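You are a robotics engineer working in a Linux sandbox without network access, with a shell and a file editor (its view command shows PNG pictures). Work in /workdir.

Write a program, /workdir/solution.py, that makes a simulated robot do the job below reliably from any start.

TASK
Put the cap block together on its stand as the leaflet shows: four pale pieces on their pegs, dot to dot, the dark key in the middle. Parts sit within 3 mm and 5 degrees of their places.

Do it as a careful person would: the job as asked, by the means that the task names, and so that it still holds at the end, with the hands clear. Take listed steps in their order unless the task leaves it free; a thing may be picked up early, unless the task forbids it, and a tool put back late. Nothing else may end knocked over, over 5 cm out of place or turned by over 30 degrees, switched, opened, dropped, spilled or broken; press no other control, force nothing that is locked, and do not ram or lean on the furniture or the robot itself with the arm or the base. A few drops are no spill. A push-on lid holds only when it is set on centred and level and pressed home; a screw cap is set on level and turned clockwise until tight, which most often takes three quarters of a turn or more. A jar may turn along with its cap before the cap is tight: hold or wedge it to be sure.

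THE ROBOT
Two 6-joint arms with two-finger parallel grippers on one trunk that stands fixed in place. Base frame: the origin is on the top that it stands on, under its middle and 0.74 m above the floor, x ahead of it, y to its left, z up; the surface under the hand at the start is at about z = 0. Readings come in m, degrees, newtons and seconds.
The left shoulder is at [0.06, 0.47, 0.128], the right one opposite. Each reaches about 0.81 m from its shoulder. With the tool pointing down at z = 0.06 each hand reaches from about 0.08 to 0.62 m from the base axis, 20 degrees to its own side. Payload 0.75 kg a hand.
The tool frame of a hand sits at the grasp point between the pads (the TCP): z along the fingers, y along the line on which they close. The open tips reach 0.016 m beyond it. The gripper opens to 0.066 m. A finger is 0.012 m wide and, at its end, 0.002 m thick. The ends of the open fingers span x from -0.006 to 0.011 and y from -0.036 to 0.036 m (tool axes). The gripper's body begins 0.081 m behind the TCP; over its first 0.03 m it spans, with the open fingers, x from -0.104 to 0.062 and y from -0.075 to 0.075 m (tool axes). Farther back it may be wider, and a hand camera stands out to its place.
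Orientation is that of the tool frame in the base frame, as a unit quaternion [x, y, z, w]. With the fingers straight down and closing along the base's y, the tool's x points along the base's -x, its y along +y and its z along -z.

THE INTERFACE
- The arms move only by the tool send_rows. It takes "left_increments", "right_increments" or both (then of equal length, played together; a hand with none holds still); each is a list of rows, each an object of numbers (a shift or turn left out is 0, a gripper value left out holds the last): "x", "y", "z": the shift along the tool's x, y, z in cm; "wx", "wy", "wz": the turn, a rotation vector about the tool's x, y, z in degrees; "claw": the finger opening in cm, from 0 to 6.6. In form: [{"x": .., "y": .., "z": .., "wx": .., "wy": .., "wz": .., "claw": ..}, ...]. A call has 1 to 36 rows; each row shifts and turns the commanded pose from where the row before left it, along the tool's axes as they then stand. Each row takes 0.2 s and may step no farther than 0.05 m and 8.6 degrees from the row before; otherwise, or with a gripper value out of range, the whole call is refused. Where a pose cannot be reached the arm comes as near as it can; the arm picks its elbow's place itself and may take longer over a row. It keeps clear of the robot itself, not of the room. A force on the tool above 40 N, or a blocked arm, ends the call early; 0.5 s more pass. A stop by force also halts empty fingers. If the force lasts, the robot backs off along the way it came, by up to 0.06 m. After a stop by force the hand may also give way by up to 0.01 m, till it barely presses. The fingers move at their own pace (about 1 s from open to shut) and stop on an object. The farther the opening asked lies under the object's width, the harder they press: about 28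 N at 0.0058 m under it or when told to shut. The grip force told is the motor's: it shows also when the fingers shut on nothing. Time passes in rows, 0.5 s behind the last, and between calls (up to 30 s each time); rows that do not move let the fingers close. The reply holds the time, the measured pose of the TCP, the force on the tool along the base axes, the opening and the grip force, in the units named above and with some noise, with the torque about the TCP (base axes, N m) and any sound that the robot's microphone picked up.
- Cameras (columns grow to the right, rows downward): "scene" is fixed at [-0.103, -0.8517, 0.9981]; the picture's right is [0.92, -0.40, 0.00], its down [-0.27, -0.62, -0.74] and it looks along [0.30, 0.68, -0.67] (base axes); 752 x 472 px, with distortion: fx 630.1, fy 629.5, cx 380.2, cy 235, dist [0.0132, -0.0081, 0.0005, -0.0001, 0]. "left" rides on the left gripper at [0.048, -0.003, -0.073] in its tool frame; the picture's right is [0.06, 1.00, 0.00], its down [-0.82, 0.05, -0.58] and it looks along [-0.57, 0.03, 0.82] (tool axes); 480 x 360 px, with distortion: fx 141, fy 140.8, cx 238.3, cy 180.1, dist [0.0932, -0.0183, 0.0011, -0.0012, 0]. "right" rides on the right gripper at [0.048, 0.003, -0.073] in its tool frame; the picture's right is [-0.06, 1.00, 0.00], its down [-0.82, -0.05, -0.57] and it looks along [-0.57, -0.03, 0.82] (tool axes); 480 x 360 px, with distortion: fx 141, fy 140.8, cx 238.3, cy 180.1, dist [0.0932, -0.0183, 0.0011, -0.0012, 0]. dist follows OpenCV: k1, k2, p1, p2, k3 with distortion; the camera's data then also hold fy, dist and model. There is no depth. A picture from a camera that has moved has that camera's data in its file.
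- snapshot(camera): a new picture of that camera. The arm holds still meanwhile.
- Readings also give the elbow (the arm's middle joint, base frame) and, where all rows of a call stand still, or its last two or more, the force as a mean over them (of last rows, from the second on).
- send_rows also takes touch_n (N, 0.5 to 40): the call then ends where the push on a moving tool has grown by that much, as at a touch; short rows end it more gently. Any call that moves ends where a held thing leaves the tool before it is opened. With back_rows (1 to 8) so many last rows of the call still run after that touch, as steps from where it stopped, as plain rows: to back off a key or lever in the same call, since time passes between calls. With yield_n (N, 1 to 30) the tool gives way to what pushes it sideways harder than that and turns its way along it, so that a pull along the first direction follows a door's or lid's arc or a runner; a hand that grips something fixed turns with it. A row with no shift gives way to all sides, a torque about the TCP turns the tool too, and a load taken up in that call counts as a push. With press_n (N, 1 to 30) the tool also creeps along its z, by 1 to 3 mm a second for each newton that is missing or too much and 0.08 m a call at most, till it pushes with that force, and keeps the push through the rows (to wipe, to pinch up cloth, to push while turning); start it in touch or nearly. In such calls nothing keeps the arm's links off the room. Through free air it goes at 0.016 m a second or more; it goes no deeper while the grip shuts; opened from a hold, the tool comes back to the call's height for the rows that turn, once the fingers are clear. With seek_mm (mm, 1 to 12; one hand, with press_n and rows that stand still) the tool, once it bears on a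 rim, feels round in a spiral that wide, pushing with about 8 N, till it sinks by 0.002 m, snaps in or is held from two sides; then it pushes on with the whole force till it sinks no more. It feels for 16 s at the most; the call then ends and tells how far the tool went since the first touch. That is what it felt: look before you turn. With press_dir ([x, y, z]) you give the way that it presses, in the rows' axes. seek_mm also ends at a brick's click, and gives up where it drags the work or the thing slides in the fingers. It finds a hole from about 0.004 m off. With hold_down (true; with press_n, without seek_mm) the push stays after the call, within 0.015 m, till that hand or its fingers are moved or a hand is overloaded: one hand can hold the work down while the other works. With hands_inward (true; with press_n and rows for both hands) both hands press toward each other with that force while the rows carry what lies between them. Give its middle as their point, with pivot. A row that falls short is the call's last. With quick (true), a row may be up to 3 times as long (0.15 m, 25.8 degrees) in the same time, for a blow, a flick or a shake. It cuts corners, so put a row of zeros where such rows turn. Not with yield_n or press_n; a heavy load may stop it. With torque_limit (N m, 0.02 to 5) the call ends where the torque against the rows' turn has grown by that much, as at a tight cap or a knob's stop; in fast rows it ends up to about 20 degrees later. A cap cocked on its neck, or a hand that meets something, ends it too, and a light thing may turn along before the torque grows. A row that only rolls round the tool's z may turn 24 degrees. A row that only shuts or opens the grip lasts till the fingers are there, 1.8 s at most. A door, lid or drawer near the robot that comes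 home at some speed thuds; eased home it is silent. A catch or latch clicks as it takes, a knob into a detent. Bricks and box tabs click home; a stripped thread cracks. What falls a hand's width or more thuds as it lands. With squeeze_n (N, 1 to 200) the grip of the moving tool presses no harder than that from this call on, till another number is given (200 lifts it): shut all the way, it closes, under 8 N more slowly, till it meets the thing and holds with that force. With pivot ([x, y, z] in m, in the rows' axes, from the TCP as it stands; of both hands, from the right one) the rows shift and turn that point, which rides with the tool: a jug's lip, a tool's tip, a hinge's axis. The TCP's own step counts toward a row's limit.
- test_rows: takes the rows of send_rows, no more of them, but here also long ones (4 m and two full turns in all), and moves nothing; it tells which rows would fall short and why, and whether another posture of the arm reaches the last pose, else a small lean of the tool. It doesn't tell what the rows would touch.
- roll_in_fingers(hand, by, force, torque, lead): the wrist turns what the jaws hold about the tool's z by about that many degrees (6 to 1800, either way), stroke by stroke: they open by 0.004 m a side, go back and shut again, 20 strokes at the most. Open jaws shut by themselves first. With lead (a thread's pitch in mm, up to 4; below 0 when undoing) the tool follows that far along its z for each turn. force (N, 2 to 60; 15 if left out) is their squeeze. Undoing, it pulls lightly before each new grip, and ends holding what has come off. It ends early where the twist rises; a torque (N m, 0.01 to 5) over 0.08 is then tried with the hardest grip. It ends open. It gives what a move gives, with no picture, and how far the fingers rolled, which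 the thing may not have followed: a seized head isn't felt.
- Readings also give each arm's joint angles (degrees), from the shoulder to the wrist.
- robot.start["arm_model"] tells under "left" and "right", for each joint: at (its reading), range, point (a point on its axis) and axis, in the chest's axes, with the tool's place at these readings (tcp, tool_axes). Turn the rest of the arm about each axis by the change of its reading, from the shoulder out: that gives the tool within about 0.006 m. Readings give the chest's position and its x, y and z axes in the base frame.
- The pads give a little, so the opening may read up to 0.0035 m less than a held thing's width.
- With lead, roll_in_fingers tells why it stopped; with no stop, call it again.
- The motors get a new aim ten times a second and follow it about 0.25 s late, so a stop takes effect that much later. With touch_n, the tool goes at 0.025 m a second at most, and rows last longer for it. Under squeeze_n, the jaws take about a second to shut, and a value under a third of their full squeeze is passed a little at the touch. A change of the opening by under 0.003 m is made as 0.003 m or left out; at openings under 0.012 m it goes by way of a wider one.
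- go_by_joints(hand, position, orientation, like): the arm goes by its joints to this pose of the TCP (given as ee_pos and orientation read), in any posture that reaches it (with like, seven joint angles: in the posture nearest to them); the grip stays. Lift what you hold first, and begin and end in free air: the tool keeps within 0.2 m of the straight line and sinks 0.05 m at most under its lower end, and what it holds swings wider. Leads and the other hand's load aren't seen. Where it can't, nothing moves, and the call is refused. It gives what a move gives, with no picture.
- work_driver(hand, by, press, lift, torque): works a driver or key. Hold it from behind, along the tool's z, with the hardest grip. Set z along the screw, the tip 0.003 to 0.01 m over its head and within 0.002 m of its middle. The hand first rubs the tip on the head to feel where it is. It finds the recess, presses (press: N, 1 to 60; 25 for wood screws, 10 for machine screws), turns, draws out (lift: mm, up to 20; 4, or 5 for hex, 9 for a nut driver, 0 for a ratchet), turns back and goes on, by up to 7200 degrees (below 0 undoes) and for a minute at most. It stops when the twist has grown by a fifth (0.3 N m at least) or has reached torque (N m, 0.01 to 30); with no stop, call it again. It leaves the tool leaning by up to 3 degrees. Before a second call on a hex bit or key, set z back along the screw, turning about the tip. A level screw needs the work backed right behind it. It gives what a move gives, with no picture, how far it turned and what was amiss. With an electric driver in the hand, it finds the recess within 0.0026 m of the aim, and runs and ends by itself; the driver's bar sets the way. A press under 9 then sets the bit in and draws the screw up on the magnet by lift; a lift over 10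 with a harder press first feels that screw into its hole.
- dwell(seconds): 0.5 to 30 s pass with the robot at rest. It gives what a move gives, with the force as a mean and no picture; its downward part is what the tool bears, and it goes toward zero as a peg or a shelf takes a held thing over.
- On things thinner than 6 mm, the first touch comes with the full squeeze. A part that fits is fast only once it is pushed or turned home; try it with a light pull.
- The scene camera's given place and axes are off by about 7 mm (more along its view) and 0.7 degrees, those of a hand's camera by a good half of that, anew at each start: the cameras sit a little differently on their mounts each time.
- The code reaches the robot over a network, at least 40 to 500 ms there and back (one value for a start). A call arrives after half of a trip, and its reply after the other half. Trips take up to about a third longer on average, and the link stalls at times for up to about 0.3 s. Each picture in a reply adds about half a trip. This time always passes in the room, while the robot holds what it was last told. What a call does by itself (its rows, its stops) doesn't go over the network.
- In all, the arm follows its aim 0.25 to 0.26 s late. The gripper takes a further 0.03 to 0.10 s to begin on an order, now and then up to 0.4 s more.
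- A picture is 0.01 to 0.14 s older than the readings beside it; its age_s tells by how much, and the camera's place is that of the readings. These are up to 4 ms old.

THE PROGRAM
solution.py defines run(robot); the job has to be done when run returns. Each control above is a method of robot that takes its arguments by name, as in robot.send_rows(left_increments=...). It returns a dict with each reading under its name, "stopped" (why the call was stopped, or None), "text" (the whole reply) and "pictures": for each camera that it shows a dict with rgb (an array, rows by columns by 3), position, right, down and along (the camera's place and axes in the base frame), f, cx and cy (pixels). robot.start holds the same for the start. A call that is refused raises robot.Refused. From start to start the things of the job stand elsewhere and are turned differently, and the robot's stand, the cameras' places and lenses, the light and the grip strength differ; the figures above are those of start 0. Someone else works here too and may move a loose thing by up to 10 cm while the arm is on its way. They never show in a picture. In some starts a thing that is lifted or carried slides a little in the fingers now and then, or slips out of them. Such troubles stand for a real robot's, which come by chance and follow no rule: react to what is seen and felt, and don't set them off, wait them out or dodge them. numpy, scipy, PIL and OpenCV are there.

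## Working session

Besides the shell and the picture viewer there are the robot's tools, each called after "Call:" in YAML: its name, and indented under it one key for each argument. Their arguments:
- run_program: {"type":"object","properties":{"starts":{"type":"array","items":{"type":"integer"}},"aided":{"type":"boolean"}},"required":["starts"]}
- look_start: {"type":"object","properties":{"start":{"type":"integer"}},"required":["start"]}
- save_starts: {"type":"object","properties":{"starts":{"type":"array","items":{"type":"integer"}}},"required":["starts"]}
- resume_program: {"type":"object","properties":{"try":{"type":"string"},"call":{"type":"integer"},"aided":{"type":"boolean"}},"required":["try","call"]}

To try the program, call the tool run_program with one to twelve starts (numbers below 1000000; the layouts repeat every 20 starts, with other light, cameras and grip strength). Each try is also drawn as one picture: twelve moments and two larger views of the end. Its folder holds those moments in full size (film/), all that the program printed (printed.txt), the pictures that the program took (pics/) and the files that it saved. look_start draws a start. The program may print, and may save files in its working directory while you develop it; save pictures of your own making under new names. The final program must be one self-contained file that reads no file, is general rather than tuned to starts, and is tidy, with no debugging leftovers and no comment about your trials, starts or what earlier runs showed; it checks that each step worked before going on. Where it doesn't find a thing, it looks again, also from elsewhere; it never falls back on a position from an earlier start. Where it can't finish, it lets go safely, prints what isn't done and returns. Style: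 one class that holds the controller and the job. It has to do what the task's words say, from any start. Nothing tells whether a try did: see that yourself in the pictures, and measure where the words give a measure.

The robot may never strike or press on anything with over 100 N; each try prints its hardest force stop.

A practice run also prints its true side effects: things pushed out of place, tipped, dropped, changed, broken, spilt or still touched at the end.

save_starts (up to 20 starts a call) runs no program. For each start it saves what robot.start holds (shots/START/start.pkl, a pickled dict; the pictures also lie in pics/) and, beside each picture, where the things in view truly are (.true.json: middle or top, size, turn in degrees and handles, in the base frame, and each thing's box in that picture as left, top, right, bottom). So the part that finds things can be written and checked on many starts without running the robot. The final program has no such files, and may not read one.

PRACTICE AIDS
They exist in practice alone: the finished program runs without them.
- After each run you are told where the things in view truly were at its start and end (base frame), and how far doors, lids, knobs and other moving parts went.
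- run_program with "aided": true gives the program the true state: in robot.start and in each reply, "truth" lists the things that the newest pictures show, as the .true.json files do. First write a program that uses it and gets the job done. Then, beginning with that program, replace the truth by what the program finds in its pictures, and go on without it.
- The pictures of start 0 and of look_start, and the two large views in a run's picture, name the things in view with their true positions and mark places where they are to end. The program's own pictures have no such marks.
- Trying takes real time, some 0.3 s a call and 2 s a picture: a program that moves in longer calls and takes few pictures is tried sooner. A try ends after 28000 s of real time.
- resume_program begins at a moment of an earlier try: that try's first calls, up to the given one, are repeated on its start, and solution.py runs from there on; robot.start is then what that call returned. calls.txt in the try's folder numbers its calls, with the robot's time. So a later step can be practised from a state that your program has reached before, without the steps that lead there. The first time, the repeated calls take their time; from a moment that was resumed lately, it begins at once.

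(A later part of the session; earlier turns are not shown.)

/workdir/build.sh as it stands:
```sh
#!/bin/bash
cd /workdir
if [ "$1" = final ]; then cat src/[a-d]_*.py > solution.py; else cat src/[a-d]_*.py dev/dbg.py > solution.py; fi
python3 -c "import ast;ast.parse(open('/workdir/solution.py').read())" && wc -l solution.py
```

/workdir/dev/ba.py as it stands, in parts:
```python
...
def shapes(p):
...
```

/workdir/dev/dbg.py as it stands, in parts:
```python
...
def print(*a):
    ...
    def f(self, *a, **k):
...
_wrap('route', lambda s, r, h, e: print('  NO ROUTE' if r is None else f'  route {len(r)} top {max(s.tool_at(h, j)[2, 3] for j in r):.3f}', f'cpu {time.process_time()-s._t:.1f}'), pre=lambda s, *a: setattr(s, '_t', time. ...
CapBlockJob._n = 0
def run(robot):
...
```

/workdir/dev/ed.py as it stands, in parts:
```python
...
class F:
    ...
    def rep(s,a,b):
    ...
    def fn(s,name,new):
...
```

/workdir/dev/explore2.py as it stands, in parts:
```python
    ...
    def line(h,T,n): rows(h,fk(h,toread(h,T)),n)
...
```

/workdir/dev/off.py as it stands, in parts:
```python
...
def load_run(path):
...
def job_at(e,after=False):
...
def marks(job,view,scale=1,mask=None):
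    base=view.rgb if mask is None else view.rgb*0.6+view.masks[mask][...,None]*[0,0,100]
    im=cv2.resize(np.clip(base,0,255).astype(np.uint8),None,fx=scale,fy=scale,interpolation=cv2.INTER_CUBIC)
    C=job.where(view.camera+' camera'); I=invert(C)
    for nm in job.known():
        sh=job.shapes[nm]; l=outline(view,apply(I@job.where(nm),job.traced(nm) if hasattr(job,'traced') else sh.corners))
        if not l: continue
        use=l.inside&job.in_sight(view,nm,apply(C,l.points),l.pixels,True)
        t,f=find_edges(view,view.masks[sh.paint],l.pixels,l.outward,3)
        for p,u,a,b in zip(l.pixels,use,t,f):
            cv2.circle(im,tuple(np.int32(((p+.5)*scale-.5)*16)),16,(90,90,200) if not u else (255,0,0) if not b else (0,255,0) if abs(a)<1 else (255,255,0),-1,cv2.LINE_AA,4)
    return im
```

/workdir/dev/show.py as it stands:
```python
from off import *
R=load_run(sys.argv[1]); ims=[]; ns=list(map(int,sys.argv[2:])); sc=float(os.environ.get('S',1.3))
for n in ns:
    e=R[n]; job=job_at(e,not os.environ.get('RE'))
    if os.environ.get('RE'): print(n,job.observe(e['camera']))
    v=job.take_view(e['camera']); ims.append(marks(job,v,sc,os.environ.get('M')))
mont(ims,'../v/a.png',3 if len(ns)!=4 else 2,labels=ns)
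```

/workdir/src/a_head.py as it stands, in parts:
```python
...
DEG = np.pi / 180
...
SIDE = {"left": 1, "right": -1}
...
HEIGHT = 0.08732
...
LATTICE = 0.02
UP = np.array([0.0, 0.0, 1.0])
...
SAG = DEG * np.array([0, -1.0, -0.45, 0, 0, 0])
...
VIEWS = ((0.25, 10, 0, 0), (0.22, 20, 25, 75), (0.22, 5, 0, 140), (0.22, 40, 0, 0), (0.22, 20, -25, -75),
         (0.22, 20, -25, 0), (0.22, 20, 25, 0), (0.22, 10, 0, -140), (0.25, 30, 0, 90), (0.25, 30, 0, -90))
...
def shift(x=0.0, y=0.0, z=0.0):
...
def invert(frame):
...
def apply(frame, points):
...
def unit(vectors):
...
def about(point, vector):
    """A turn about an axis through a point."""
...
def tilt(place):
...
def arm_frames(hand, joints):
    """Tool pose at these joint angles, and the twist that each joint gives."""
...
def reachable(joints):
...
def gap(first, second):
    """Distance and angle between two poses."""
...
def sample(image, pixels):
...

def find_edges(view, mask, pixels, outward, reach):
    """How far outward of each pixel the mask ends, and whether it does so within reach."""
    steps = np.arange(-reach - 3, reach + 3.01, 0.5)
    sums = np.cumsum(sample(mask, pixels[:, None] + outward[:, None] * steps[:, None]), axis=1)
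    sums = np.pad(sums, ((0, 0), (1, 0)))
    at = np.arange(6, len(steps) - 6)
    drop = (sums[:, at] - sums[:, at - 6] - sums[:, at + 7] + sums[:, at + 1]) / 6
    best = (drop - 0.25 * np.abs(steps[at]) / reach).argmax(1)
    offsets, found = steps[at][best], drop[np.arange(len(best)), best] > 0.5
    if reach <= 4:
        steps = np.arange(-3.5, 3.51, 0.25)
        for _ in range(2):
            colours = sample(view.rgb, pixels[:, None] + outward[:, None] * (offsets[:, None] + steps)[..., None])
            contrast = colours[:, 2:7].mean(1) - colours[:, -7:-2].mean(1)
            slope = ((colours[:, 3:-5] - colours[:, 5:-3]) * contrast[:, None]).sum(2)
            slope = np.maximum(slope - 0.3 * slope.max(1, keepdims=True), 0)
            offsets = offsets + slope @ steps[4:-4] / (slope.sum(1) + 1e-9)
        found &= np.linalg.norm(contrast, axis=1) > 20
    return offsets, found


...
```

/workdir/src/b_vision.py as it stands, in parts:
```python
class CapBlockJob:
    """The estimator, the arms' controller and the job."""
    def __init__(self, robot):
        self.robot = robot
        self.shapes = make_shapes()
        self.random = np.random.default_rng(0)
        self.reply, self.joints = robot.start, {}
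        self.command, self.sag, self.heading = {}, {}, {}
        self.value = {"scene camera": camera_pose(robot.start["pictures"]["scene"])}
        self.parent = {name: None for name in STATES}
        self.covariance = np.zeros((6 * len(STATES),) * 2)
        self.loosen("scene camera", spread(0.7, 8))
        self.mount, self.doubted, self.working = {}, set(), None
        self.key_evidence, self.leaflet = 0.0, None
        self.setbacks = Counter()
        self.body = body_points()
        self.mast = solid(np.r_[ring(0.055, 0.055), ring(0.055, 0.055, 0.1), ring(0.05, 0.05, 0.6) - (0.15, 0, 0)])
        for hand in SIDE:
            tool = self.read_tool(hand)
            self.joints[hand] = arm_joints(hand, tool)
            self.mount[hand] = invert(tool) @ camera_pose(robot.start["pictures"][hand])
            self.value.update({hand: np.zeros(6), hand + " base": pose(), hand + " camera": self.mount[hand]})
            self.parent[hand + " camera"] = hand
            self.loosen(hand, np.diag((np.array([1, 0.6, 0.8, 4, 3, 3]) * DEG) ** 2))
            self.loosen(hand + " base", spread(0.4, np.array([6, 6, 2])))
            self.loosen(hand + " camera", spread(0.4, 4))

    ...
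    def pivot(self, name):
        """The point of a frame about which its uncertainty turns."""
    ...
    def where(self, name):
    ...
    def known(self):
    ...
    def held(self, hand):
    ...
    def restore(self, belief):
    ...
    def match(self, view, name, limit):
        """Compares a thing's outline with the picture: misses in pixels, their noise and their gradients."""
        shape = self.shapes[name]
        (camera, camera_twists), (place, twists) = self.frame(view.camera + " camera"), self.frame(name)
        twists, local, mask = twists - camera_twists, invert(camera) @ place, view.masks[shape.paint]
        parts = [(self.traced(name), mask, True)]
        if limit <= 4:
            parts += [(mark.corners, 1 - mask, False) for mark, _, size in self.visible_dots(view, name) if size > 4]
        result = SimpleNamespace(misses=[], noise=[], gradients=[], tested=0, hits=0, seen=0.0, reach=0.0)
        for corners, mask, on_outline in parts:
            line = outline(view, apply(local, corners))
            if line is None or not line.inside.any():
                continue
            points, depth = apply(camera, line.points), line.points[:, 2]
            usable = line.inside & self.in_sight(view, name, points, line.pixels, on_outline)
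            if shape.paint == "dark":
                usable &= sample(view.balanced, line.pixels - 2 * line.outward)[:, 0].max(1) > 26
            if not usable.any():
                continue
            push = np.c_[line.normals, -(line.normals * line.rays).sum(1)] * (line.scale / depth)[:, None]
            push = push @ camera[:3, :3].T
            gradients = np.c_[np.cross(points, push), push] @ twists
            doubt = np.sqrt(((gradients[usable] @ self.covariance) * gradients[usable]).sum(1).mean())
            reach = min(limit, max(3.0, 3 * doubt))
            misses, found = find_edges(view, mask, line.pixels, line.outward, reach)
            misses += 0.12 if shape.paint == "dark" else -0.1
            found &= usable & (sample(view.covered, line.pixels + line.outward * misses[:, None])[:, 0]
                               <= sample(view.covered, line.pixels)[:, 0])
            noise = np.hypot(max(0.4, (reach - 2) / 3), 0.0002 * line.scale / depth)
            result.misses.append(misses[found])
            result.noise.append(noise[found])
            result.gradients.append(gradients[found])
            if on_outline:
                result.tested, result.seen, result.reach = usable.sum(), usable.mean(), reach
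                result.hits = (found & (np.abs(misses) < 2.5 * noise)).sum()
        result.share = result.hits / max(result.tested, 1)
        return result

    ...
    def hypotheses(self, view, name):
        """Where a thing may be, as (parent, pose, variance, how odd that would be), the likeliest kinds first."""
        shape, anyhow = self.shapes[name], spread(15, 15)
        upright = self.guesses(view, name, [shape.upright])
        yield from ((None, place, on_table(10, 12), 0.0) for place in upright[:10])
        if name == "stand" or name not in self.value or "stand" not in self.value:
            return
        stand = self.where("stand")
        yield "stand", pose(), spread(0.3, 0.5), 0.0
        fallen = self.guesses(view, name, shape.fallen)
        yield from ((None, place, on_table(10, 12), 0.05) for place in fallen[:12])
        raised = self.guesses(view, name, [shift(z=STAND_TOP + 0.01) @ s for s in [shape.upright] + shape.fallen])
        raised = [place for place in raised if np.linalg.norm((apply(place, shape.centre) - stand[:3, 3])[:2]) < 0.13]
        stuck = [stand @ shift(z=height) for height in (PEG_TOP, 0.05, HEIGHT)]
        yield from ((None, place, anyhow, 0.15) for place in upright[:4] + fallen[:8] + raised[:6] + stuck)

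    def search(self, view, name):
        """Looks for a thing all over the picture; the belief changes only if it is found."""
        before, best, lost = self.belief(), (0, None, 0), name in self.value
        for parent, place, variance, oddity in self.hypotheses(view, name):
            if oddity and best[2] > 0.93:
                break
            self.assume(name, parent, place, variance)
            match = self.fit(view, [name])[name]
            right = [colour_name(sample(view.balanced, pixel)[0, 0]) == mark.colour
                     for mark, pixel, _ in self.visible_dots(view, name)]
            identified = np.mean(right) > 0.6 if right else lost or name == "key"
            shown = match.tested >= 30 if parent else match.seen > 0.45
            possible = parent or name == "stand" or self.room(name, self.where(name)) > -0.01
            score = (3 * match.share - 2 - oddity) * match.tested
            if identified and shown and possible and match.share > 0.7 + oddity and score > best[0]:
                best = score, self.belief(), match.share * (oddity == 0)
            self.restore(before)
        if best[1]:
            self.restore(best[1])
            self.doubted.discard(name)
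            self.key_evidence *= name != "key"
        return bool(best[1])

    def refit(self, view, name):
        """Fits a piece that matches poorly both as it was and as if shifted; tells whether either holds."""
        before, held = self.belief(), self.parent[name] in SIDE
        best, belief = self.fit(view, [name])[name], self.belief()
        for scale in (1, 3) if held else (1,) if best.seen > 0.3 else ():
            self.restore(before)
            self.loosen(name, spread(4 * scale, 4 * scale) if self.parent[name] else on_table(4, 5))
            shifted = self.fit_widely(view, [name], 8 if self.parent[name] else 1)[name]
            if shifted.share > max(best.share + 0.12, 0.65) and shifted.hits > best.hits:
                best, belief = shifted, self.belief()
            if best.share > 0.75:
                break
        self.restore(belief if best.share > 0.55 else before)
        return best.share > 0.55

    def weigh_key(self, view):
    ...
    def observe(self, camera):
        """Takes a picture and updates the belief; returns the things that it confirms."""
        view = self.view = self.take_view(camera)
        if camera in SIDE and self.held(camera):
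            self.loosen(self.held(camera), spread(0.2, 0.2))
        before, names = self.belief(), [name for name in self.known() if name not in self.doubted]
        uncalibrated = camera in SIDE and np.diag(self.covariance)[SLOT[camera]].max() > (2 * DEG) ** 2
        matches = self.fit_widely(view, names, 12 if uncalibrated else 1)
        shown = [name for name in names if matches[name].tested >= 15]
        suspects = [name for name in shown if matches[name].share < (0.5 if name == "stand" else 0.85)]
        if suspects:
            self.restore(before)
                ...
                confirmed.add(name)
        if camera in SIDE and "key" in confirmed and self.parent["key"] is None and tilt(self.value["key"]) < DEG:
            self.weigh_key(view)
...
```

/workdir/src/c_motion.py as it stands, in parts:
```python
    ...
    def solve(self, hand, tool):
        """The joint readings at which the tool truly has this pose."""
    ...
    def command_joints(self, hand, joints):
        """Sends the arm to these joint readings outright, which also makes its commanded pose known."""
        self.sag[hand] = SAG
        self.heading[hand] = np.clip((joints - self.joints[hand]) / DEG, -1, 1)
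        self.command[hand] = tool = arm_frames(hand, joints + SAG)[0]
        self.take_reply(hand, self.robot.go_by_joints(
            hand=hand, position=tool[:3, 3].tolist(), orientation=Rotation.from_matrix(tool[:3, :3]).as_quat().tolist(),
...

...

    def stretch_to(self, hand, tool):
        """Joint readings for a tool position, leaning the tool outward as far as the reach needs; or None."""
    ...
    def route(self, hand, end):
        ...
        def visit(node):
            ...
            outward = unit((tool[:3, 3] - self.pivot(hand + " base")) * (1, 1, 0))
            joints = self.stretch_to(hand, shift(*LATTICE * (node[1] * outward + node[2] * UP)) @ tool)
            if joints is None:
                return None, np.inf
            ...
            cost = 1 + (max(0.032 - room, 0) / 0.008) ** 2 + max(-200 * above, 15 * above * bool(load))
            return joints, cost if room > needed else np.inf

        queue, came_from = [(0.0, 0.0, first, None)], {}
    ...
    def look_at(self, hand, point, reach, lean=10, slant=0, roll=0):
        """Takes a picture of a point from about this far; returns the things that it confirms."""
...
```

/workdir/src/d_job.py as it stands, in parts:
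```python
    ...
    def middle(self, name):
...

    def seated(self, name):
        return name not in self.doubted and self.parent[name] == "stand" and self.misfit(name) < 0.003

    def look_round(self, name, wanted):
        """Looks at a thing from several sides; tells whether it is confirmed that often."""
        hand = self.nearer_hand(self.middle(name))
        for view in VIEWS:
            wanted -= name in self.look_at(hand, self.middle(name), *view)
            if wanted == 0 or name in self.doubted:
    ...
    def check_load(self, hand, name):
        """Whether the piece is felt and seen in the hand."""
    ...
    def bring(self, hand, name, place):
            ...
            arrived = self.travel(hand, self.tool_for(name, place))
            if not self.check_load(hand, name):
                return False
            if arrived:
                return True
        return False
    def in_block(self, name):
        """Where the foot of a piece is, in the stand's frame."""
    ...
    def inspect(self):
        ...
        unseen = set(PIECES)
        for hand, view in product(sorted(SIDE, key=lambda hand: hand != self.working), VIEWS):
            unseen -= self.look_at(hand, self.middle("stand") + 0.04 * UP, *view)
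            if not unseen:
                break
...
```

```bash
cd /workdir/src; export OMP_NUM_THREADS=1; PYTHONPATH=../dev python3 - <<'E'
from ed import F
with F('a_head.py') as f:
    f.fn('find_edges','''
def find_edges(view, mask, pixels, outward, reach, glossy):
    """How far outward of each pixel an edge lies, and whether there is one within reach.

    It is the edge of the mask; but where a sheen may hide the paint, any sharp edge right there will do.
    """
    steps = np.arange(-reach - 3, reach + 3.01, 0.5)
    sums = np.cumsum(sample(mask, pixels[:, None] + outward[:, None] * steps[:, None]), axis=1)
    sums = np.pad(sums, ((0, 0), (1, 0)))
    at = np.arange(6, len(steps) - 6)
    drop = (sums[:, at] - sums[:, at - 6] - sums[:, at + 7] + sums[:, at + 1]) / 6
    best = (drop - 0.25 * np.abs(steps[at]) / reach).argmax(1)
    found = drop[np.arange(len(best)), best] > 0.5
    offsets = steps[at][best] * found
    if reach <= 4:
        steps = np.arange(-3.5, 3.51, 0.25)
        for _ in range(2):
            colours = sample(view.rgb, pixels[:, None] + outward[:, None] * (offsets[:, None] + steps)[..., None])
            contrast = colours[:, 2:7].mean(1) - colours[:, -7:-2].mean(1)
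            slope = ((colours[:, 3:-5] - colours[:, 5:-3]) * contrast[:, None]).sum(2)
            slope = np.maximum(slope - 0.3 * slope.max(1, keepdims=True), 0)
            offsets = offsets + slope @ steps[4:-4] / (slope.sum(1) + 1e-9)
        contrast = np.linalg.norm(contrast, axis=1)
        found = np.where(found, contrast > 20, glossy & (contrast > 45) & (np.abs(offsets) < 1.5))
    return offsets, found
''')
with F('b_vision.py') as f:
    f.rep("result = SimpleNamespace(misses=[], noise=[], gradients=[], tested=0, hits=0, seen=0.0, reach=0.0)",
          "result = SimpleNamespace(misses=[], noise=[], gradients=[], tested=0, hits=0, near=0, seen=0.0, reach=0.0)")
    f.rep("misses, found = find_edges(view, mask, line.pixels, line.outward, reach)",
          "misses, found = find_edges(view, mask, line.pixels, line.outward, reach, on_outline and name != \"stand\")")
    f.rep('''            if on_outline:
                result.tested, result.seen, result.reach = usable.sum(), usable.mean(), reach
                result.hits = (found & (np.abs(misses) < 2.5 * noise)).sum()
        result.share = result.hits / max(result.tested, 1)
''','''            result.tested += usable.sum()
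            result.hits += (found & (np.abs(misses) < 2.5 * noise)).sum()
            result.near += (found & (np.abs(misses) < 5 * noise)).sum()
            if on_outline:
                result.seen, result.reach = usable.mean(), reach
        result.share, result.agrees = result.hits / max(result.tested, 1), result.near > 0.6 * result.tested
''')
    f.rep('''        self.restore(belief if best.share > 0.55 else before)
        return best.share > 0.55
''','''        self.restore(belief if best.agrees else before)
        return best.agrees
''')
    f.rep("yield from ((None, place, anyhow, 0.15) for","yield from ((None, place, anyhow, 0.3) for")
    f.rep("match.share > 0.7 + oddity and","match.share > 0.7 + oddity / 2 and")
    f.rep("if oddity and best[2] > 0.93:","if oddity and best[2] > 0.9:")
    f.rep("self.parent[\"key\"] is None and tilt(self.value[\"key\"]) < DEG:","self.parent[\"key\"] is None and tilt(self.value[\"key\"]) < 0.5 * DEG:")
with F('c_motion.py') as f:
    f.rep('''        self.sag[hand] = SAG
        self.heading[hand] = np.clip((joints - self.joints[hand]) / DEG, -1, 1)
        self.command[hand] = tool = arm_frames(hand, joints + SAG)[0]
''','''        self.heading[hand] = np.clip((joints - self.joints[hand]) / DEG, -1, 1)
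        self.command[hand] = tool = arm_frames(hand, joints + self.sag[hand])[0]
''')
    f.fn('stretch_to','''
    def stretch_to(self, hand, tool, elbow):
        """Joint readings for a tool position, and how far the tool leans outward to keep the elbow this bent."""
        outward = unit((tool[:3, 3] - self.pivot(hand + " base")) * (1, 1, 0))
        for lean in np.arange(0, 31, 2) * DEG:
            joints = self.solve(hand, about(tool[:3, 3], lean * np.cross(outward, UP)) @ tool)
            if joints[2] > elbow:
                return (joints if reachable(joints) else None), lean
        return None, 0.0
''')
    f.rep('''            joints = self.stretch_to(hand, shift(*LATTICE * (node[1] * outward + node[2] * UP)) @ tool)
''','''            elbow = min(45 * DEG, np.interp(node[0], (0, count), (start[2], end[2])) - DEG)
            joints, lean = self.stretch_to(hand, shift(*LATTICE * (node[1] * outward + node[2] * UP)) @ tool, elbow)
''')
    f.rep('''            return joints, cost if room > needed else np.inf
''','''            return joints, cost + (lean / (12 * DEG)) ** 2 if room > needed else np.inf
''')
with F('b_vision.py') as f:
    f.rep("self.command, self.sag, self.heading = {}, {}, {}","self.command, self.heading, self.sag = {}, {}, dict.fromkeys(SIDE, SAG)")
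with F('d_job.py') as f:
    f.fn('misfit','')
    f.fn('seated','''
    def seated(self, name):
        if name in self.doubted or self.parent[name] != "stand":
            return False
        centre = shift(*self.shapes[name].centre)
        length, angle = gap(self.value[name] @ centre, centre)
        return length < 0.003 and angle < 4 * DEG
''')
    f.rep('''            if not self.check_load(hand, name):
                return False
            if self.in_block(name)[2] < end + 0.0025:
''','''            if not (self.check_load(hand, name) or self.held(hand)):
                return False
            if self.in_block(name)[2] < end + 0.0025:
''')
    f.rep('''        for hand, view in product(sorted(SIDE, key=lambda hand: hand != self.working), VIEWS):
            unseen -= self.look_at(hand, self.middle("stand") + 0.04 * UP, *view)
''','''        for hand, (_, *angles) in product(sorted(SIDE, key=lambda hand: hand != self.working), VIEWS):
            unseen -= self.look_at(hand, self.middle("stand") + HEIGHT * UP, 0.15, *angles)
''')
with F('/workdir/dev/dbg.py') as f:
    f.rep("CapBlockJob._n = 0","""def _misfit(self, name):
    c = self.shapes[name].skin
    return np.linalg.norm(apply(invert(self.where("stand")) @ self.where(name), c) - c, axis=1).max()
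CapBlockJob.misfit = _misfit
CapBlockJob._n = 0""")
with F('/workdir/dev/off.py') as f:
    f.rep("l.outward,3)","l.outward,3,nm!='stand')")
E
cd ../dev; cat > t19.py <<'E'
from off import *
for run,ns in (('010_start31',(107,109,111,156,160)),('010_start29',(230,235,238)),('010_start28',(216,219,222,223,304,306,317)),('010_start30',(97,105))):
    R=load_run(run)
    for n in ns:
        job=job_at(R[n]); c=job.observe(R[n]['camera']); print(run,n,c,{k[:2]:(int(m.hits),int(m.near),int(m.tested)) for k in job.known() if (m:=job.match(job.view,k,3)).tested})
E
python3 t19.py; cat t4.py; python3 t4.py | tail -25
```

```text
010_start31 107 {'green side'} {'st': (6, 6, 6), 'gr': (137, 138, 140)}
010_start31 109 {'green side'} {'st': (6, 6, 6), 'gr': (126, 126, 127)}
010_start31 111 {'stand', 'green side'} {'st': (13, 15, 18), 'na': (9, 11, 11), 'gr': (108, 109, 110)}
010_start31 156 {'black side', 'nape', 'green side'} {'st': (3, 3, 24), 'na': (15, 19, 19), 'gr': (23, 23, 23), 'bl': (101, 102, 102)}
010_start31 160 {'black side', 'nape', 'green side'} {'st': (0, 0, 19), 'na': (16, 17, 17), 'gr': (17, 17, 17), 'bl': (91, 94, 105)}
010_start29 230 {'black side', 'key', 'green side'} {'na': (0, 0, 13), 'gr': (28, 28, 29), 'bl': (45, 45, 47), 'ke': (117, 124, 142)}
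010_start29 235 {'black side', 'key', 'green side'} {'br': (14, 14, 14), 'gr': (31, 31, 32), 'bl': (45, 46, 50), 'ke': (127, 130, 142)}
010_start29 238 {'black side', 'key', 'green side'} {'gr': (50, 51, 51), 'bl': (36, 39, 42), 'ke': (68, 69, 77)}
010_start28 216 {'black side'} {'gr': (9, 9, 9), 'bl': (105, 110, 111)}
010_start28 219 {'black side'} {'br': (1, 1, 1), 'bl': (100, 107, 107)}
010_start28 222 {'black side'} {'st': (0, 0, 29), 'br': (8, 8, 8), 'bl': (89, 95, 96)}
010_start28 223 {'black side'} {'st': (0, 0, 13), 'br': (8, 8, 8), 'bl': (89, 95, 96)}
010_start28 304 {'brow', 'stand', 'black side', 'key', 'green side'} {'st': (28, 28, 34), 'br': (30, 30, 30), 'na': (11, 11, 11), 'gr': (47, 47, 50), 'bl': (44, 44, 46), 'ke': (55, 56, 56)}
010_start28 306 {'brow', 'black side', 'nape', 'green side', 'key'} {'st': (3, 3, 43), 'br': (11, 12, 15), 'na': (21, 21, 21), 'gr': (34, 34, 34), 'bl': (50, 50, 50), 'ke': (58, 58, 58)}
010_start28 317 {'brow', 'black side', 'nape', 'green side', 'key'} {'st': (13, 13, 38), 'br': (28, 28, 28), 'na': (17, 19, 22), 'gr': (59, 59, 59), 'bl': (33, 35, 35), 'ke': (51, 51, 52)}
010_start30 97 {'black side', 'key', 'brow', 'stand'} {'st': (32, 34, 37), 'br': (75, 76, 76), 'gr': (1, 3, 4), 'bl': (48, 48, 48), 'ke': (22, 26, 36)}
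010_start30 105 {'key', 'nape', 'green side', 'stand'} {'st': (106, 109, 114), 'na': (51, 51, 51), 'gr': (43, 44, 44), 'ke': (42, 46, 66)}
from off import *
ims=[]
for s in map(int,sys.argv[1:]) if len(sys.argv)>1 else range(20):
    st=pickle.load(open(f'../shots/{s}/start.pkl','rb')); job=CapBlockJob(Fake(st)); t=time.time()
    tr=truth_poses(json.load(open(f'../shots/{s}/pics/000_scene.true.json'))['things'],job.shapes)
    ok,v=see(job,'scene',st['pictures']['scene']); ims.append(overlay(job,v))
    print(s,round(time.time()-t,1),'stand' in ok and job.where('stand')[:3,3].round(3),{n:tuple(err(job,n,tr[n])[[0,1,3]].round().astype(int).tolist()) for n in PIECES if n in ok})
    if os.environ.get('H'):
      for h in SIDE:
        t=time.time(); ok,v=see(job,h,st['pictures'][h]); ims.append(overlay(job,v))
        print('   ',h,round(time.time()-t,1),'stand' in ok and job.where('stand')[:3,3].round(3),{n:tuple(err(job,n,tr[n])[[0,1,3]].round().astype(int).tolist()) for n in PIECES if n in ok})
mont(ims[:12],'../v/a.png',3,scale=0.8)
0 3.5 False {'brow': (-2, 11, 0), 'green side': (-1, 10, 0), 'black side': (-2, 12, 0), 'key': (-2, 10, 3)}
1 2.8 False {'brow': (-6, 5, -1), 'nape': (-8, 6, 0), 'black side': (-4, 6, -1), 'key': (-6, 5, 0)}
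2 4.6 [0.181 0.065 0.05 ] {'brow': (-1, -3, 0), 'key': (-4, -4, 2)}
3 2.8 False {'brow': (8, -12, 0), 'black side': (9, -11, 0), 'key': (8, -12, 2)}
4 3.6 False {'brow': (-10, 0, 1), 'green side': (-7, 1, 0), 'key': (-14, 0, -1)}
5 3.0 [ 0.27 -0.08  0.05] {'key': (-14, -3, 3)}
6 3.9 [ 0.189 -0.031  0.05 ] {'brow': (5, -2, 0), 'nape': (6, -2, 0), 'green side': (6, 0, 1), 'black side': (5, -2, 0), 'key': (4, -1, 0)}
7 3.9 False {'nape': (0, -16, -1), 'black side': (1, -14, 0), 'key': (1, -14, 0)}
8 3.6 False {}
9 2.7 False {'brow': (0, 13, 1), 'black side': (1, 15, 0), 'key': (1, 13, -2)}
10 2.7 [0.274 0.008 0.05 ] {'nape': (-7, -13, 1), 'black side': (-13, -14, 0)}
11 3.0 False {'brow': (33, -12, 0), 'nape': (37, -20, 0), 'key': (34, -14, -1)}
12 4.2 [0.232 0.011 0.05 ] {'brow': (-4, -9, 1), 'green side': (-1, -8, 0), 'key': (-2, -8, 1)}
13 3.0 False {}
14 4.6 [0.323 0.025 0.05 ] {'brow': (-11, 5, -1), 'nape': (-14, 4, 0), 'black side': (-9, 4, 0), 'key': (-11, 4, -1)}
15 4.1 False {'nape': (18, -1, 2), 'black side': (8, 3, 1), 'key': (11, 1, 3)}
16 2.9 False {'brow': (17, 10, 0), 'key': (21, 11, -1)}
17 3.4 [ 0.291 -0.087  0.05 ] {'brow': (6, -8, 1), 'nape': (9, -10, 0), 'green side': (9, -8, 0)}
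18 4.0 False {'brow': (-8, 3, 0), 'key': (-12, 1, -1)}
19 4.0 [0.23  0.023 0.05 ] {'brow': (-4, 3, 0), 'green side': (-4, 2, 0), 'key': (-5, 4, -1)}
```

```bash
cd /workdir; ./build.sh; ls runs/010_start28; cat > dev/ev.sh <<'E'
#!/bin/bash
# events of a batch
for d in /workdir/runs/$1*; do echo "== $(basename $d): $(grep -E "PICK .* False|INSERT .* False|^FEEL| FEEL|left the tool|passed its limit|blocked|FIND|NO ROUTE|NUDGE|PRESSKEY False|INSPECT False|Not done|ASIDE|\]\)\)\)$|Traceback" $d/dbg.txt | sed -E 's/.*(left the tool|passed its limit|blocked).*/\U\1/; s/.*FEEL.* ([a-z]+ side|brow|nape|key) blk.*/feel-\1/; s/^PLAN (.*side|brow|nape|key) +ASIDE.*/aside-\1/; s/^PLAN (.*side|brow|nape|key) .*/via-\1/; s/^NUDGE ([a-z ]*).*/NUDGE \1/; s/ cpu.*//; s/ side//' | uniq -c | awk '{c=$1; $1=""; printf "%s%s;", $0, (c>1?"*"c:"")}')"; done
E
chmod +x dev/ev.sh
```

```text
1511 solution.py
calls.txt
film
film.png
log.pkl
pics
printed.txt
solution.py
```

Call:
run_program:
  starts: [33,34,35,36,37,38,39,40,42,44,46,51]

```text
start 33: the program ran to its end; ended at 491 s after 248 calls; force stops 0; side effects: none; picture: runs/012_start33/film.png
truly, at the start (base frame, m): brow piece middle [0.244, 0.213, 0.044], turned -109.0 degrees; nape piece middle [0.307, -0.224, 0.043], turned -38.0 degrees; side piece middle [0.294, -0.053, 0.043], turned -74.0 degrees; side piece middle [0.485, 0.33, 0.043], turned 105.0 degrees; block key middle [0.385, 0.219, 0.044], turned 7.0 degrees; cap block leaflet middle [0.63, -0.014, 0.133], turned -100.0 degrees
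truly, at the end (base frame, m): brow piece middle [0.277, 0.07, 0.094], turned -90.0 degrees; nape piece middle [0.392, 0.07, 0.093], turned -90.0 degrees; side piece middle [0.334, 0.123, 0.093], turned -90.0 degrees; side piece middle [0.335, 0.017, 0.093], turned -90.0 degrees; block key middle [0.334, 0.071, 0.094], turned -90.0 degrees
The cap block is together.
cpu 99

start 34: the program ran to its end; ended at 451 s after 230 calls; force stops 0; side effects: none; picture: runs/012_start34/film.png
truly, at the start (base frame, m): brow piece middle [0.239, 0.152, 0.044], turned -103.0 degrees; nape piece middle [0.191, -0.172, 0.043], turned -43.0 degrees; side piece middle [0.385, -0.096, 0.043], turned 120.0 degrees; side piece middle [0.34, 0.392, 0.043], turned 171.0 degrees; block key middle [0.415, 0.201, 0.044], turned 104.0 degrees; cap block leaflet middle [0.668, 0.113, 0.133], turned -100.0 degrees
truly, at the end (base frame, m): brow piece middle [0.277, 0.02, 0.094], turned -90.0 degrees; nape piece middle [0.392, 0.02, 0.093], turned -90.0 degrees; side piece middle [0.334, 0.073, 0.093], turned -90.0 degrees; side piece middle [0.335, -0.032, 0.093], turned -90.0 degrees; block key middle [0.335, 0.02, 0.094], turned -90.0 degrees
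The cap block is together.
cpu 69

start 35: the program ran to its end; ended at 457 s after 224 calls; force stops 0; side effects: none; picture: runs/012_start35/film.png
truly, at the start (base frame, m): brow piece middle [0.274, 0.037, 0.044], turned -51.0 degrees; nape piece middle [0.201, -0.363, 0.043], turned -36.0 degrees; side piece middle [0.264, -0.227, 0.043], turned 106.0 degrees; side piece middle [0.503, 0.314, 0.043], turned -119.0 degrees; block key middle [0.449, 0.094, 0.044], turned -25.0 degrees; cap block leaflet middle [0.671, -0.084, 0.133], turned -95.0 degrees
truly, at the end (base frame, m): brow piece middle [0.277, -0.08, 0.094], turned -90.0 degrees; nape piece middle [0.393, -0.08, 0.093], turned -90.0 degrees; side piece middle [0.335, -0.027, 0.093], turned -90.0 degrees; side piece middle [0.335, -0.132, 0.093], turned -90.0 degrees; block key middle [0.336, -0.08, 0.094], turned -89.0 degrees
The cap block is together.
cpu 68

start 36: the program ran to its end; ended at 832 s after 355 calls; force stops 0; side effects: none; picture: runs/012_start36/film.png
truly, at the start (base frame, m): brow piece middle [0.312, 0.13, 0.044], turned -76.0 degrees; nape piece middle [0.217, -0.328, 0.043], turned -32.0 degrees; side piece middle [0.336, -0.352, 0.043], turned -174.0 degrees; side piece middle [0.169, 0.307, 0.043], turned 49.0 degrees; block key middle [0.408, -0.05, 0.044], turned -144.0 degrees; cap block leaflet middle [0.575, -0.108, 0.133], turned -95.0 degrees
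truly, at the end (base frame, m): brow piece middle [0.178, -0.08, 0.094], turned -90.0 degrees; nape piece middle [0.292, -0.08, 0.093], turned -90.0 degrees; side piece middle [0.235, -0.027, 0.093], turned -90.0 degrees; side piece middle [0.234, -0.132, 0.093], turned -90.0 degrees; block key middle [0.235, -0.08, 0.094], turned -91.0 degrees
The cap block is together.
cpu 208

start 37: the program ran to its end; ended at 611 s after 275 calls; force stops 1, the hardest at 48 N; side effects: none; picture: runs/012_start37/film.png
truly, at the start (base frame, m): brow piece middle [0.165, 0.036, 0.044], turned -80.0 degrees; nape piece middle [0.186, -0.306, 0.043], turned 22.0 degrees; side piece middle [0.497, -0.313, 0.043], turned 6.0 degrees; side piece middle [0.357, 0.223, 0.043], turned -106.0 degrees; block key middle [0.417, 0.351, 0.044], turned -136.0 degrees; cap block leaflet middle [0.612, 0.025, 0.133], turned -90.0 degrees
truly, at the end (base frame, m): brow piece middle [0.227, -0.081, 0.094], turned -90.0 degrees; nape piece middle [0.343, -0.08, 0.093], turned -90.0 degrees; side piece middle [0.284, -0.028, 0.093], turned -90.0 degrees; side piece middle [0.285, -0.132, 0.093], turned -90.0 degrees; block key middle [0.286, -0.08, 0.094], turned -90.0 degrees
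The cap block is together.
cpu 100

start 38: the program ran to its end; ended at 574 s after 256 calls; force stops 0; side effects: none; picture: runs/012_start38/film.png
truly, at the start (base frame, m): brow piece middle [0.112, 0.155, 0.044], turned -95.0 degrees; nape piece middle [0.29, -0.322, 0.043], turned -22.0 degrees; side piece middle [0.285, -0.222, 0.043], turned 82.0 degrees; side piece middle [0.337, 0.29, 0.043], turned -79.0 degrees; block key middle [0.402, 0.071, 0.044], turned 39.0 degrees; cap block leaflet middle [0.569, -0.021, 0.133], turned -93.0 degrees
truly, at the end (base frame, m): brow piece middle [0.177, -0.03, 0.094], turned -90.0 degrees; nape piece middle [0.292, -0.03, 0.093], turned -90.0 degrees; side piece middle [0.235, 0.023, 0.093], turned -90.0 degrees; side piece middle [0.235, -0.083, 0.093], turned -90.0 degrees; block key middle [0.234, -0.029, 0.094], turned -90.0 degrees
The cap block is together.
cpu 129

start 39: the program ran to its end; ended at 468 s after 196 calls; force stops 0; side effects: none; picture: runs/012_start39/film.png
truly, at the start (base frame, m): brow piece middle [0.11, 0.222, 0.044], turned -35.0 degrees; nape piece middle [0.284, -0.29, 0.043], turned -47.0 degrees; side piece middle [0.248, -0.167, 0.043], turned -89.0 degrees; side piece middle [0.348, 0.394, 0.043], turned -171.0 degrees; block key middle [0.336, 0.109, 0.044], turned -176.0 degrees; cap block leaflet middle [0.565, 0.01, 0.133], turned -90.0 degrees
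truly, at the end (base frame, m): brow piece middle [0.178, 0.02, 0.094], turned -90.0 degrees; nape piece middle [0.293, 0.02, 0.093], turned -90.0 degrees; side piece middle [0.235, 0.072, 0.093], turned -90.0 degrees; side piece middle [0.235, -0.033, 0.093], turned -90.0 degrees; block key middle [0.236, 0.02, 0.094], turned -90.0 degrees
The cap block is together.
cpu 80

start 40: the program ran to its end; ended at 465 s after 224 calls; force stops 0; side effects: none; picture: runs/012_start40/film.png
truly, at the start (base frame, m): brow piece middle [0.185, 0.204, 0.044], turned -63.0 degrees; nape piece middle [0.223, -0.235, 0.043], turned -3.0 degrees; side piece middle [0.442, 0.098, 0.043], turned 10.0 degrees; side piece middle [0.379, 0.379, 0.043], turned -37.0 degrees; block key middle [0.496, 0.238, 0.044], turned 10.0 degrees; cap block leaflet middle [0.65, -0.102, 0.133], turned -90.0 degrees
truly, at the end (base frame, m): brow piece middle [0.278, 0.02, 0.094], turned -90.0 degrees; nape piece middle [0.393, 0.02, 0.093], turned -90.0 degrees; side piece middle [0.335, 0.072, 0.093], turned -90.0 degrees; side piece middle [0.335, -0.033, 0.093], turned -90.0 degrees; block key middle [0.336, 0.02, 0.094], turned -91.0 degrees
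The cap block is together.
cpu 59

start 42: the program ran to its end; ended at 687 s after 283 calls; force stops 0; side effects: none; picture: runs/012_start42/film.png
truly, at the start (base frame, m): brow piece middle [0.065, 0.263, 0.044], turned -44.0 degrees; nape piece middle [0.032, -0.245, 0.043], turned -40.0 degrees; side piece middle [0.337, -0.229, 0.043], turned -129.0 degrees; side piece middle [0.249, 0.357, 0.043], turned 84.0 degrees; block key middle [0.253, 0.256, 0.044], turned 32.0 degrees; cap block leaflet middle [0.524, 0.09, 0.133], turned -94.0 degrees
truly, at the end (base frame, m): brow piece middle [0.128, 0.07, 0.094], turned -90.0 degrees; nape piece middle [0.243, 0.07, 0.093], turned -90.0 degrees; side piece middle [0.185, 0.123, 0.093], turned -90.0 degrees; side piece middle [0.184, 0.018, 0.093], turned -90.0 degrees; block key middle [0.185, 0.07, 0.094], turned -90.0 degrees
The cap block is together.
cpu 138

start 44: the program ran to its end; ended at 822 s after 344 calls; force stops 0; side effects: none; picture: runs/012_start44/film.png
truly, at the start (base frame, m): brow piece middle [0.297, 0.176, 0.044], turned -94.0 degrees; nape piece middle [0.314, -0.259, 0.043], turned -25.0 degrees; side piece middle [0.202, -0.12, 0.043], turned 69.0 degrees; side piece middle [0.393, 0.345, 0.043], turned 56.0 degrees; block key middle [0.453, 0.228, 0.044], turned -88.0 degrees; cap block leaflet middle [0.515, -0.076, 0.133], turned -94.0 degrees
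truly, at the end (base frame, m): brow piece middle [0.227, 0.02, 0.094], turned -90.0 degrees; nape piece middle [0.342, 0.02, 0.093], turned -90.0 degrees; side piece middle [0.285, 0.073, 0.093], turned -90.0 degrees; side piece middle [0.285, -0.032, 0.093], turned -91.0 degrees; block key middle [0.285, 0.02, 0.094], turned -90.0 degrees
The cap block is together.
cpu 112

start 46: the program ran to its end; ended at 394 s after 129 calls; force stops 0; side effects: none; picture: runs/012_start46/film.png
truly, at the start (base frame, m): brow piece middle [0.132, 0.116, 0.044], turned -76.0 degrees; nape piece middle [0.14, -0.192, 0.043], turned -40.0 degrees; side piece middle [0.313, -0.252, 0.043], turned 32.0 degrees; side piece middle [0.31, 0.003, 0.043], turned -174.0 degrees; block key middle [0.285, 0.168, 0.044], turned -144.0 degrees; cap block leaflet middle [0.522, 0.058, 0.133], turned -96.0 degrees
truly, at the end (base frame, m): brow piece middle [0.132, 0.116, 0.044], turned -76.0 degrees; nape piece middle [0.14, -0.192, 0.043], turned -40.0 degrees; side piece middle [0.313, -0.252, 0.043], turned 32.0 degrees; side piece middle [0.31, 0.003, 0.043], turned -174.0 degrees; block key middle [0.285, 0.168, 0.044], turned -144.0 degrees
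Not done: the black side is not to be seen.
Not in the block: brow, nape, green side, black side, key.
cpu 88

start 51: the program ran to its end; ended at 679 s after 321 calls; force stops 0; side effects: none; picture: runs/012_start51/film.png
truly, at the start (base frame, m): brow piece middle [0.197, 0.163, 0.044], turned -33.0 degrees; nape piece middle [0.198, -0.328, 0.043], turned 5.0 degrees; side piece middle [0.463, -0.006, 0.043], turned -175.0 degrees; side piece middle [0.418, 0.289, 0.043], turned 173.0 degrees; block key middle [0.144, -0.037, 0.044], turned 135.0 degrees; cap block leaflet middle [0.627, 0.071, 0.133], turned -89.0 degrees
truly, at the end (base frame, m): brow piece middle [0.227, -0.03, 0.094], turned -90.0 degrees; nape piece middle [0.342, -0.03, 0.093], turned -90.0 degrees; side piece middle [0.285, 0.022, 0.093], turned -91.0 degrees; side piece middle [0.284, -0.083, 0.093], turned -90.0 degrees; block key middle [0.284, -0.03, 0.094], turned -91.0 degrees
The cap block is together.
cpu 135
```

```bash
cd /workdir; rm -rf src_v2; cp -r src src_v2; dev/ev.sh 012; grep -B8 -A6 "passed its limit" runs/012_start37/dbg.txt | cut -c1-220; grep -v route runs/012_start46/dbg.txt | grep -E "see|found|FIND" | cut -c1-150 | sed -n 1,32p
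```

```text
== 012_start33:  FIND black; via-nape; feel-nape; NUDGE nape; aside-key; feel-black;
== 012_start34:  via-green; feel-green; via-black;
== 012_start35:  FIND stand; FIND green; via-black;
== 012_start36:  FIND stand; FIND green; FIND black; feel-brow; NUDGE black; FIND black; via-black; LEFT THE TOOL*2; FIND black; via-black; LEFT THE TOOL; FIND black; via-black; LEFT THE TOOL*2; FIND black; PICK green False; FIND green; via-black;
== 012_start37:  FIND green; PICK nape False; feel-green; via-black; via-key; LEFT THE TOOL; FIND key; NUDGE key; PASSED ITS LIMIT; FIND key; via-key; PICK key False;
== 012_start38:  FIND green; feel-green; via-black*2; via-key;
== 012_start39:  via-green;
== 012_start40:  feel-brow; via-green; via-black;
== 012_start42:  FIND stand; FIND nape; FIND black; PICK brow False; FIND brow; FIND nape; via-green; LEFT THE TOOL; PICK key False; FIND key;
== 012_start44:  FIND black; via-green; LEFT THE TOOL; FIND green; LEFT THE TOOL; PICK green False; FIND green; via-green; LEFT THE TOOL; PICK green False; FIND green; feel-black; LEFT THE TOOL; PICK key False; FIND key; LEFT THE TOOL; PICK key False; FIND key;
== 012_start46:  FIND stand; FIND black; Not done: the black is not to be seen.;
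== 012_start51:  FIND brow; FIND green; feel-brow; feel-nape; via-green; via-black; NUDGE nape; aside-green; INSERT green False;
  route 12 top 0.149 cpu 1.0
  #199 t461 drive l   at [399.47 423.52  94.48] miss [ 0.39 -0.54  0.74] [0.31 0.21 0.  ] F[0. 0. 2.]  
  refit key True 44 85
 #200 see left {'ke': '44/85'} ['ke']  
  refit key True 43 85
 #201 see left {'ke': '43/85'} ['ke']  
  #202 fingers left 0.0 0.0 19.9
  #203 t466 drive l   at [399.24 417.91  73.22] miss [-0.18  0.57  0.23] [ 0.01 -0.33 -0.04] F[0. 1. 1.]  
  STOP stopped in row 13 (left hand): the force on the tool passed its limit at 48 N (the readings are from after the
  #205 t470 drive l T at [402.72 416.42  66.94] miss [  2.28 -51.36  46.21] [-1.38 -1.54 -0.27] F[1. 0. 1.] STOPPED 
  #206 t473 drive l   at [401.13 435.38 133.34] miss [-0.31  0.47 -1.11] [-0.11  0.28  0.01] F[ 0. -0. -3.]  
  #207 fingers left 0.066 0.0661 0.0
FIND key
  route 7 top 0.247 cpu 0.1
  #208 t478 drive l   at [427.4  374.7  245.21] miss [-0.24  0.1  -1.79] [ 0.   -0.    0.02] F[-4.  1. -3.]  
  found key [297.54 174.48  43.66] [  0.     0.   -53.89] up [-0. -0.  1.] None 
 #5 see scene {} ['ke']  
FIND stand
  found brow [136.74 116.29  43.4 ] [ 0.   -0.   13.93] up [0. 0. 1.] None 
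 #7 see right {'ke': '14/15'} ['br', 'ke']  
  found stand [186.57 -23.94  49.99] [-0.    0.   -1.64] up [-0. -0.  1.] None 
 #9 see right {'ke': '31/36'} ['ke', 'st']  
 #12 see left {'st': '112/118'} ['st']  
  found nape [ 139.02 -188.79   42.8 ] [-0.    0.   49.31] up [-0. -0.  1.] None 
 #14 see left {'st': '116/121', 'br': '22/22', 'ke': '60/62'} ['br', 'ke', 'na', 'st']  
 #16 see left {'st': '112/124', 'na': '26/27'} ['na', 'st']  
 #18 see left {'st': '83/114', 'na': '36/37'} ['na', 'st']  
 #20 see left {'st': '123/134', 'br': '19/19', 'ke': '44/48'} ['br', 'ke', 'st']  
 #23 see right {'st': '112/117', 'br': '29/30', 'ke': '31/36'} ['br', 'ke', 'st']  
 #25 see right {'st': '120/127', 'br': '54/56', 'na': '65/65'} ['br', 'na', 'st']  
  found green side [ 307.63 -247.79   42.98] [  0.     0.   121.58] up [0. 0. 1.] None 
 #27 see right {'st': '119/126', 'na': '19/19'} ['gr', 'na', 'st']  
 #29 see right {'st': '112/124', 'br': '24/24', 'ke': '29/33'} ['br', 'ke', 'st']  
 #31 see right {'st': '100/107', 'br': '29/31', 'ke': '22/29'} ['br', 'ke', 'st']  
FIND black side
 #33 see right {'st': '81/85', 'br': '69/77', 'ke': '15/19'} ['br', 'ke', 'st']  
 #35 see right {'st': '102/106', 'na': '16/16', 'gr': '57/57', 'ke': '31/36'} ['gr', 'ke', 'na', 'st']  
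 #37 see right {'st': '76/79', 'br': '26/27', 'ke': '7/8'} ['br', 'st']  
 #39 see right {'st': '81/83', 'br': '36/39', 'na': '52/52', 'gr': '59/59', 'ke': '20/22'} ['br', 'gr', 'ke', 'na', 'st']  
 #41 see right {'st': '27/35', 'na': '77/78', 'gr': '59/59'} ['gr', 'na', 'st']  
 #43 see right {'st': '51/54', 'gr': '99/99', 'ke': '5/5'} ['gr', 'st']  
 #45 see right {'st': '54/63', 'br': '24/24', 'na': '37/38', 'gr': '29/29', 'ke': '26/28'} ['br', 'gr', 'ke', 'na', 'st']  
 #47 see right {} []  
 #50 see left {'st': '84/88', 'br': '44/45', 'gr': '41/42', 'ke': '68/69'} ['br', 'gr', 'ke', 'st']  
 #52 see left {'st': '74/77', 'na': '19/19', 'gr': '17/20', 'ke': '30/30'} ['gr', 'ke', 'na', 'st']  
 #54 see left {'st': '65/70', 'br': '74/74', 'na': '34/37', 'gr': '33/34', 'ke': '63/77'} ['br', 'gr', 'ke', 'na', 'st']  
 #56 see left {'gr': '29/31'} ['gr']  
```

```bash
cd /workdir; awk '/PLAN key/{f=1} f' runs/012_start37/dbg.txt | grep -v route | sed -n 14,40p | cut -c1-200; cd dev; export OMP_NUM_THREADS=1; python3 show.py 012_start37 194 196 198 200 209 211 2>&1 | tail -1
```

```text
 #184 see left {'ke': '98/111'} ['ke']  
  #185 fingers left 0 0.0483 28.2
 #186 see left {'ke': '106/111'} ['ke']  grip [-0.2   0.81 79.84] [-0.04 -0.18  0.22] w0.0483 
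  #187 t431 drive l   at [416.86 346.56 107.31] miss [-0.82  0.14 -2.22] [0.14 0.21 0.3 ] F[ 1. -0. -3.]  
  refit key True 101 106
 #188 see left {'ke': '24/103'} ['ke']  grip [-0.84  0.75 84.94] [ 0.03 -1.86  0.12] w0.0483 
PICK key True
  STOP stopped in row 7 (left hand): the held thing left the tool; the commanded pose is now the measured one
  #190 t435 drive l   at [395.92 267.94 131.47] miss [215.17 226.66  16.53] [ 1.66  0.51 34.56] F[1. 0. 0.] STOPPED 
  #191 fingers left 0.066 0.0661 0.1
  #192 t440 drive l   at [395.99 268.3  193.11] miss [0.1  0.11 1.43] [ 0.06 -0.03 -0.24] F[ 0.  0. -3.]  
FIND key
  #193 t443 drive l   at [421.65 252.16 247.88] miss [0.64 0.19 0.88] [-0.08  0.13 -0.01] F[-5.  2. -2.]  
  refit green side True 17 31
  found key [397.45 380.83  25.53] [ 77.34  77.45 -66.64] up [-0.98 -0.03 -0.18] None free
 #194 see left {'st': '22/34', 'gr': '21/31'} ['gr', 'ke', 'st']  
  #195 t450 drive l   at [395.92 381.32 206.02] miss [-0.38  0.18  0.97] [ 0.04 -0.48  0.06] F[ 4. -2.  2.]  
  refit key True 51 68
 #196 see left {'ke': '51/68'} ['ke']  
  #197 t454 drive l   at [343.97 305.03 139.12] miss [-0.21  0.31 -0.15] [-0.05  0.16  0.02] F[ 0. -2.  2.]  
  refit key True 51 83
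 #198 see left {'st': '0/12', 'gr': '0/1', 'ke': '52/83'} ['ke']  
PLAN key  [398.   382.25  23.72] None
NUDGE key [398.   382.25  23.72] [-0.98  0.04 -0.19]
  #199 t461 drive l   at [399.47 423.52  94.48] miss [ 0.39 -0.54  0.74] [0.31 0.21 0.  ] F[0. 0. 2.]  
  refit key True 44 85
 #200 see left {'ke': '44/85'} ['ke']  
```

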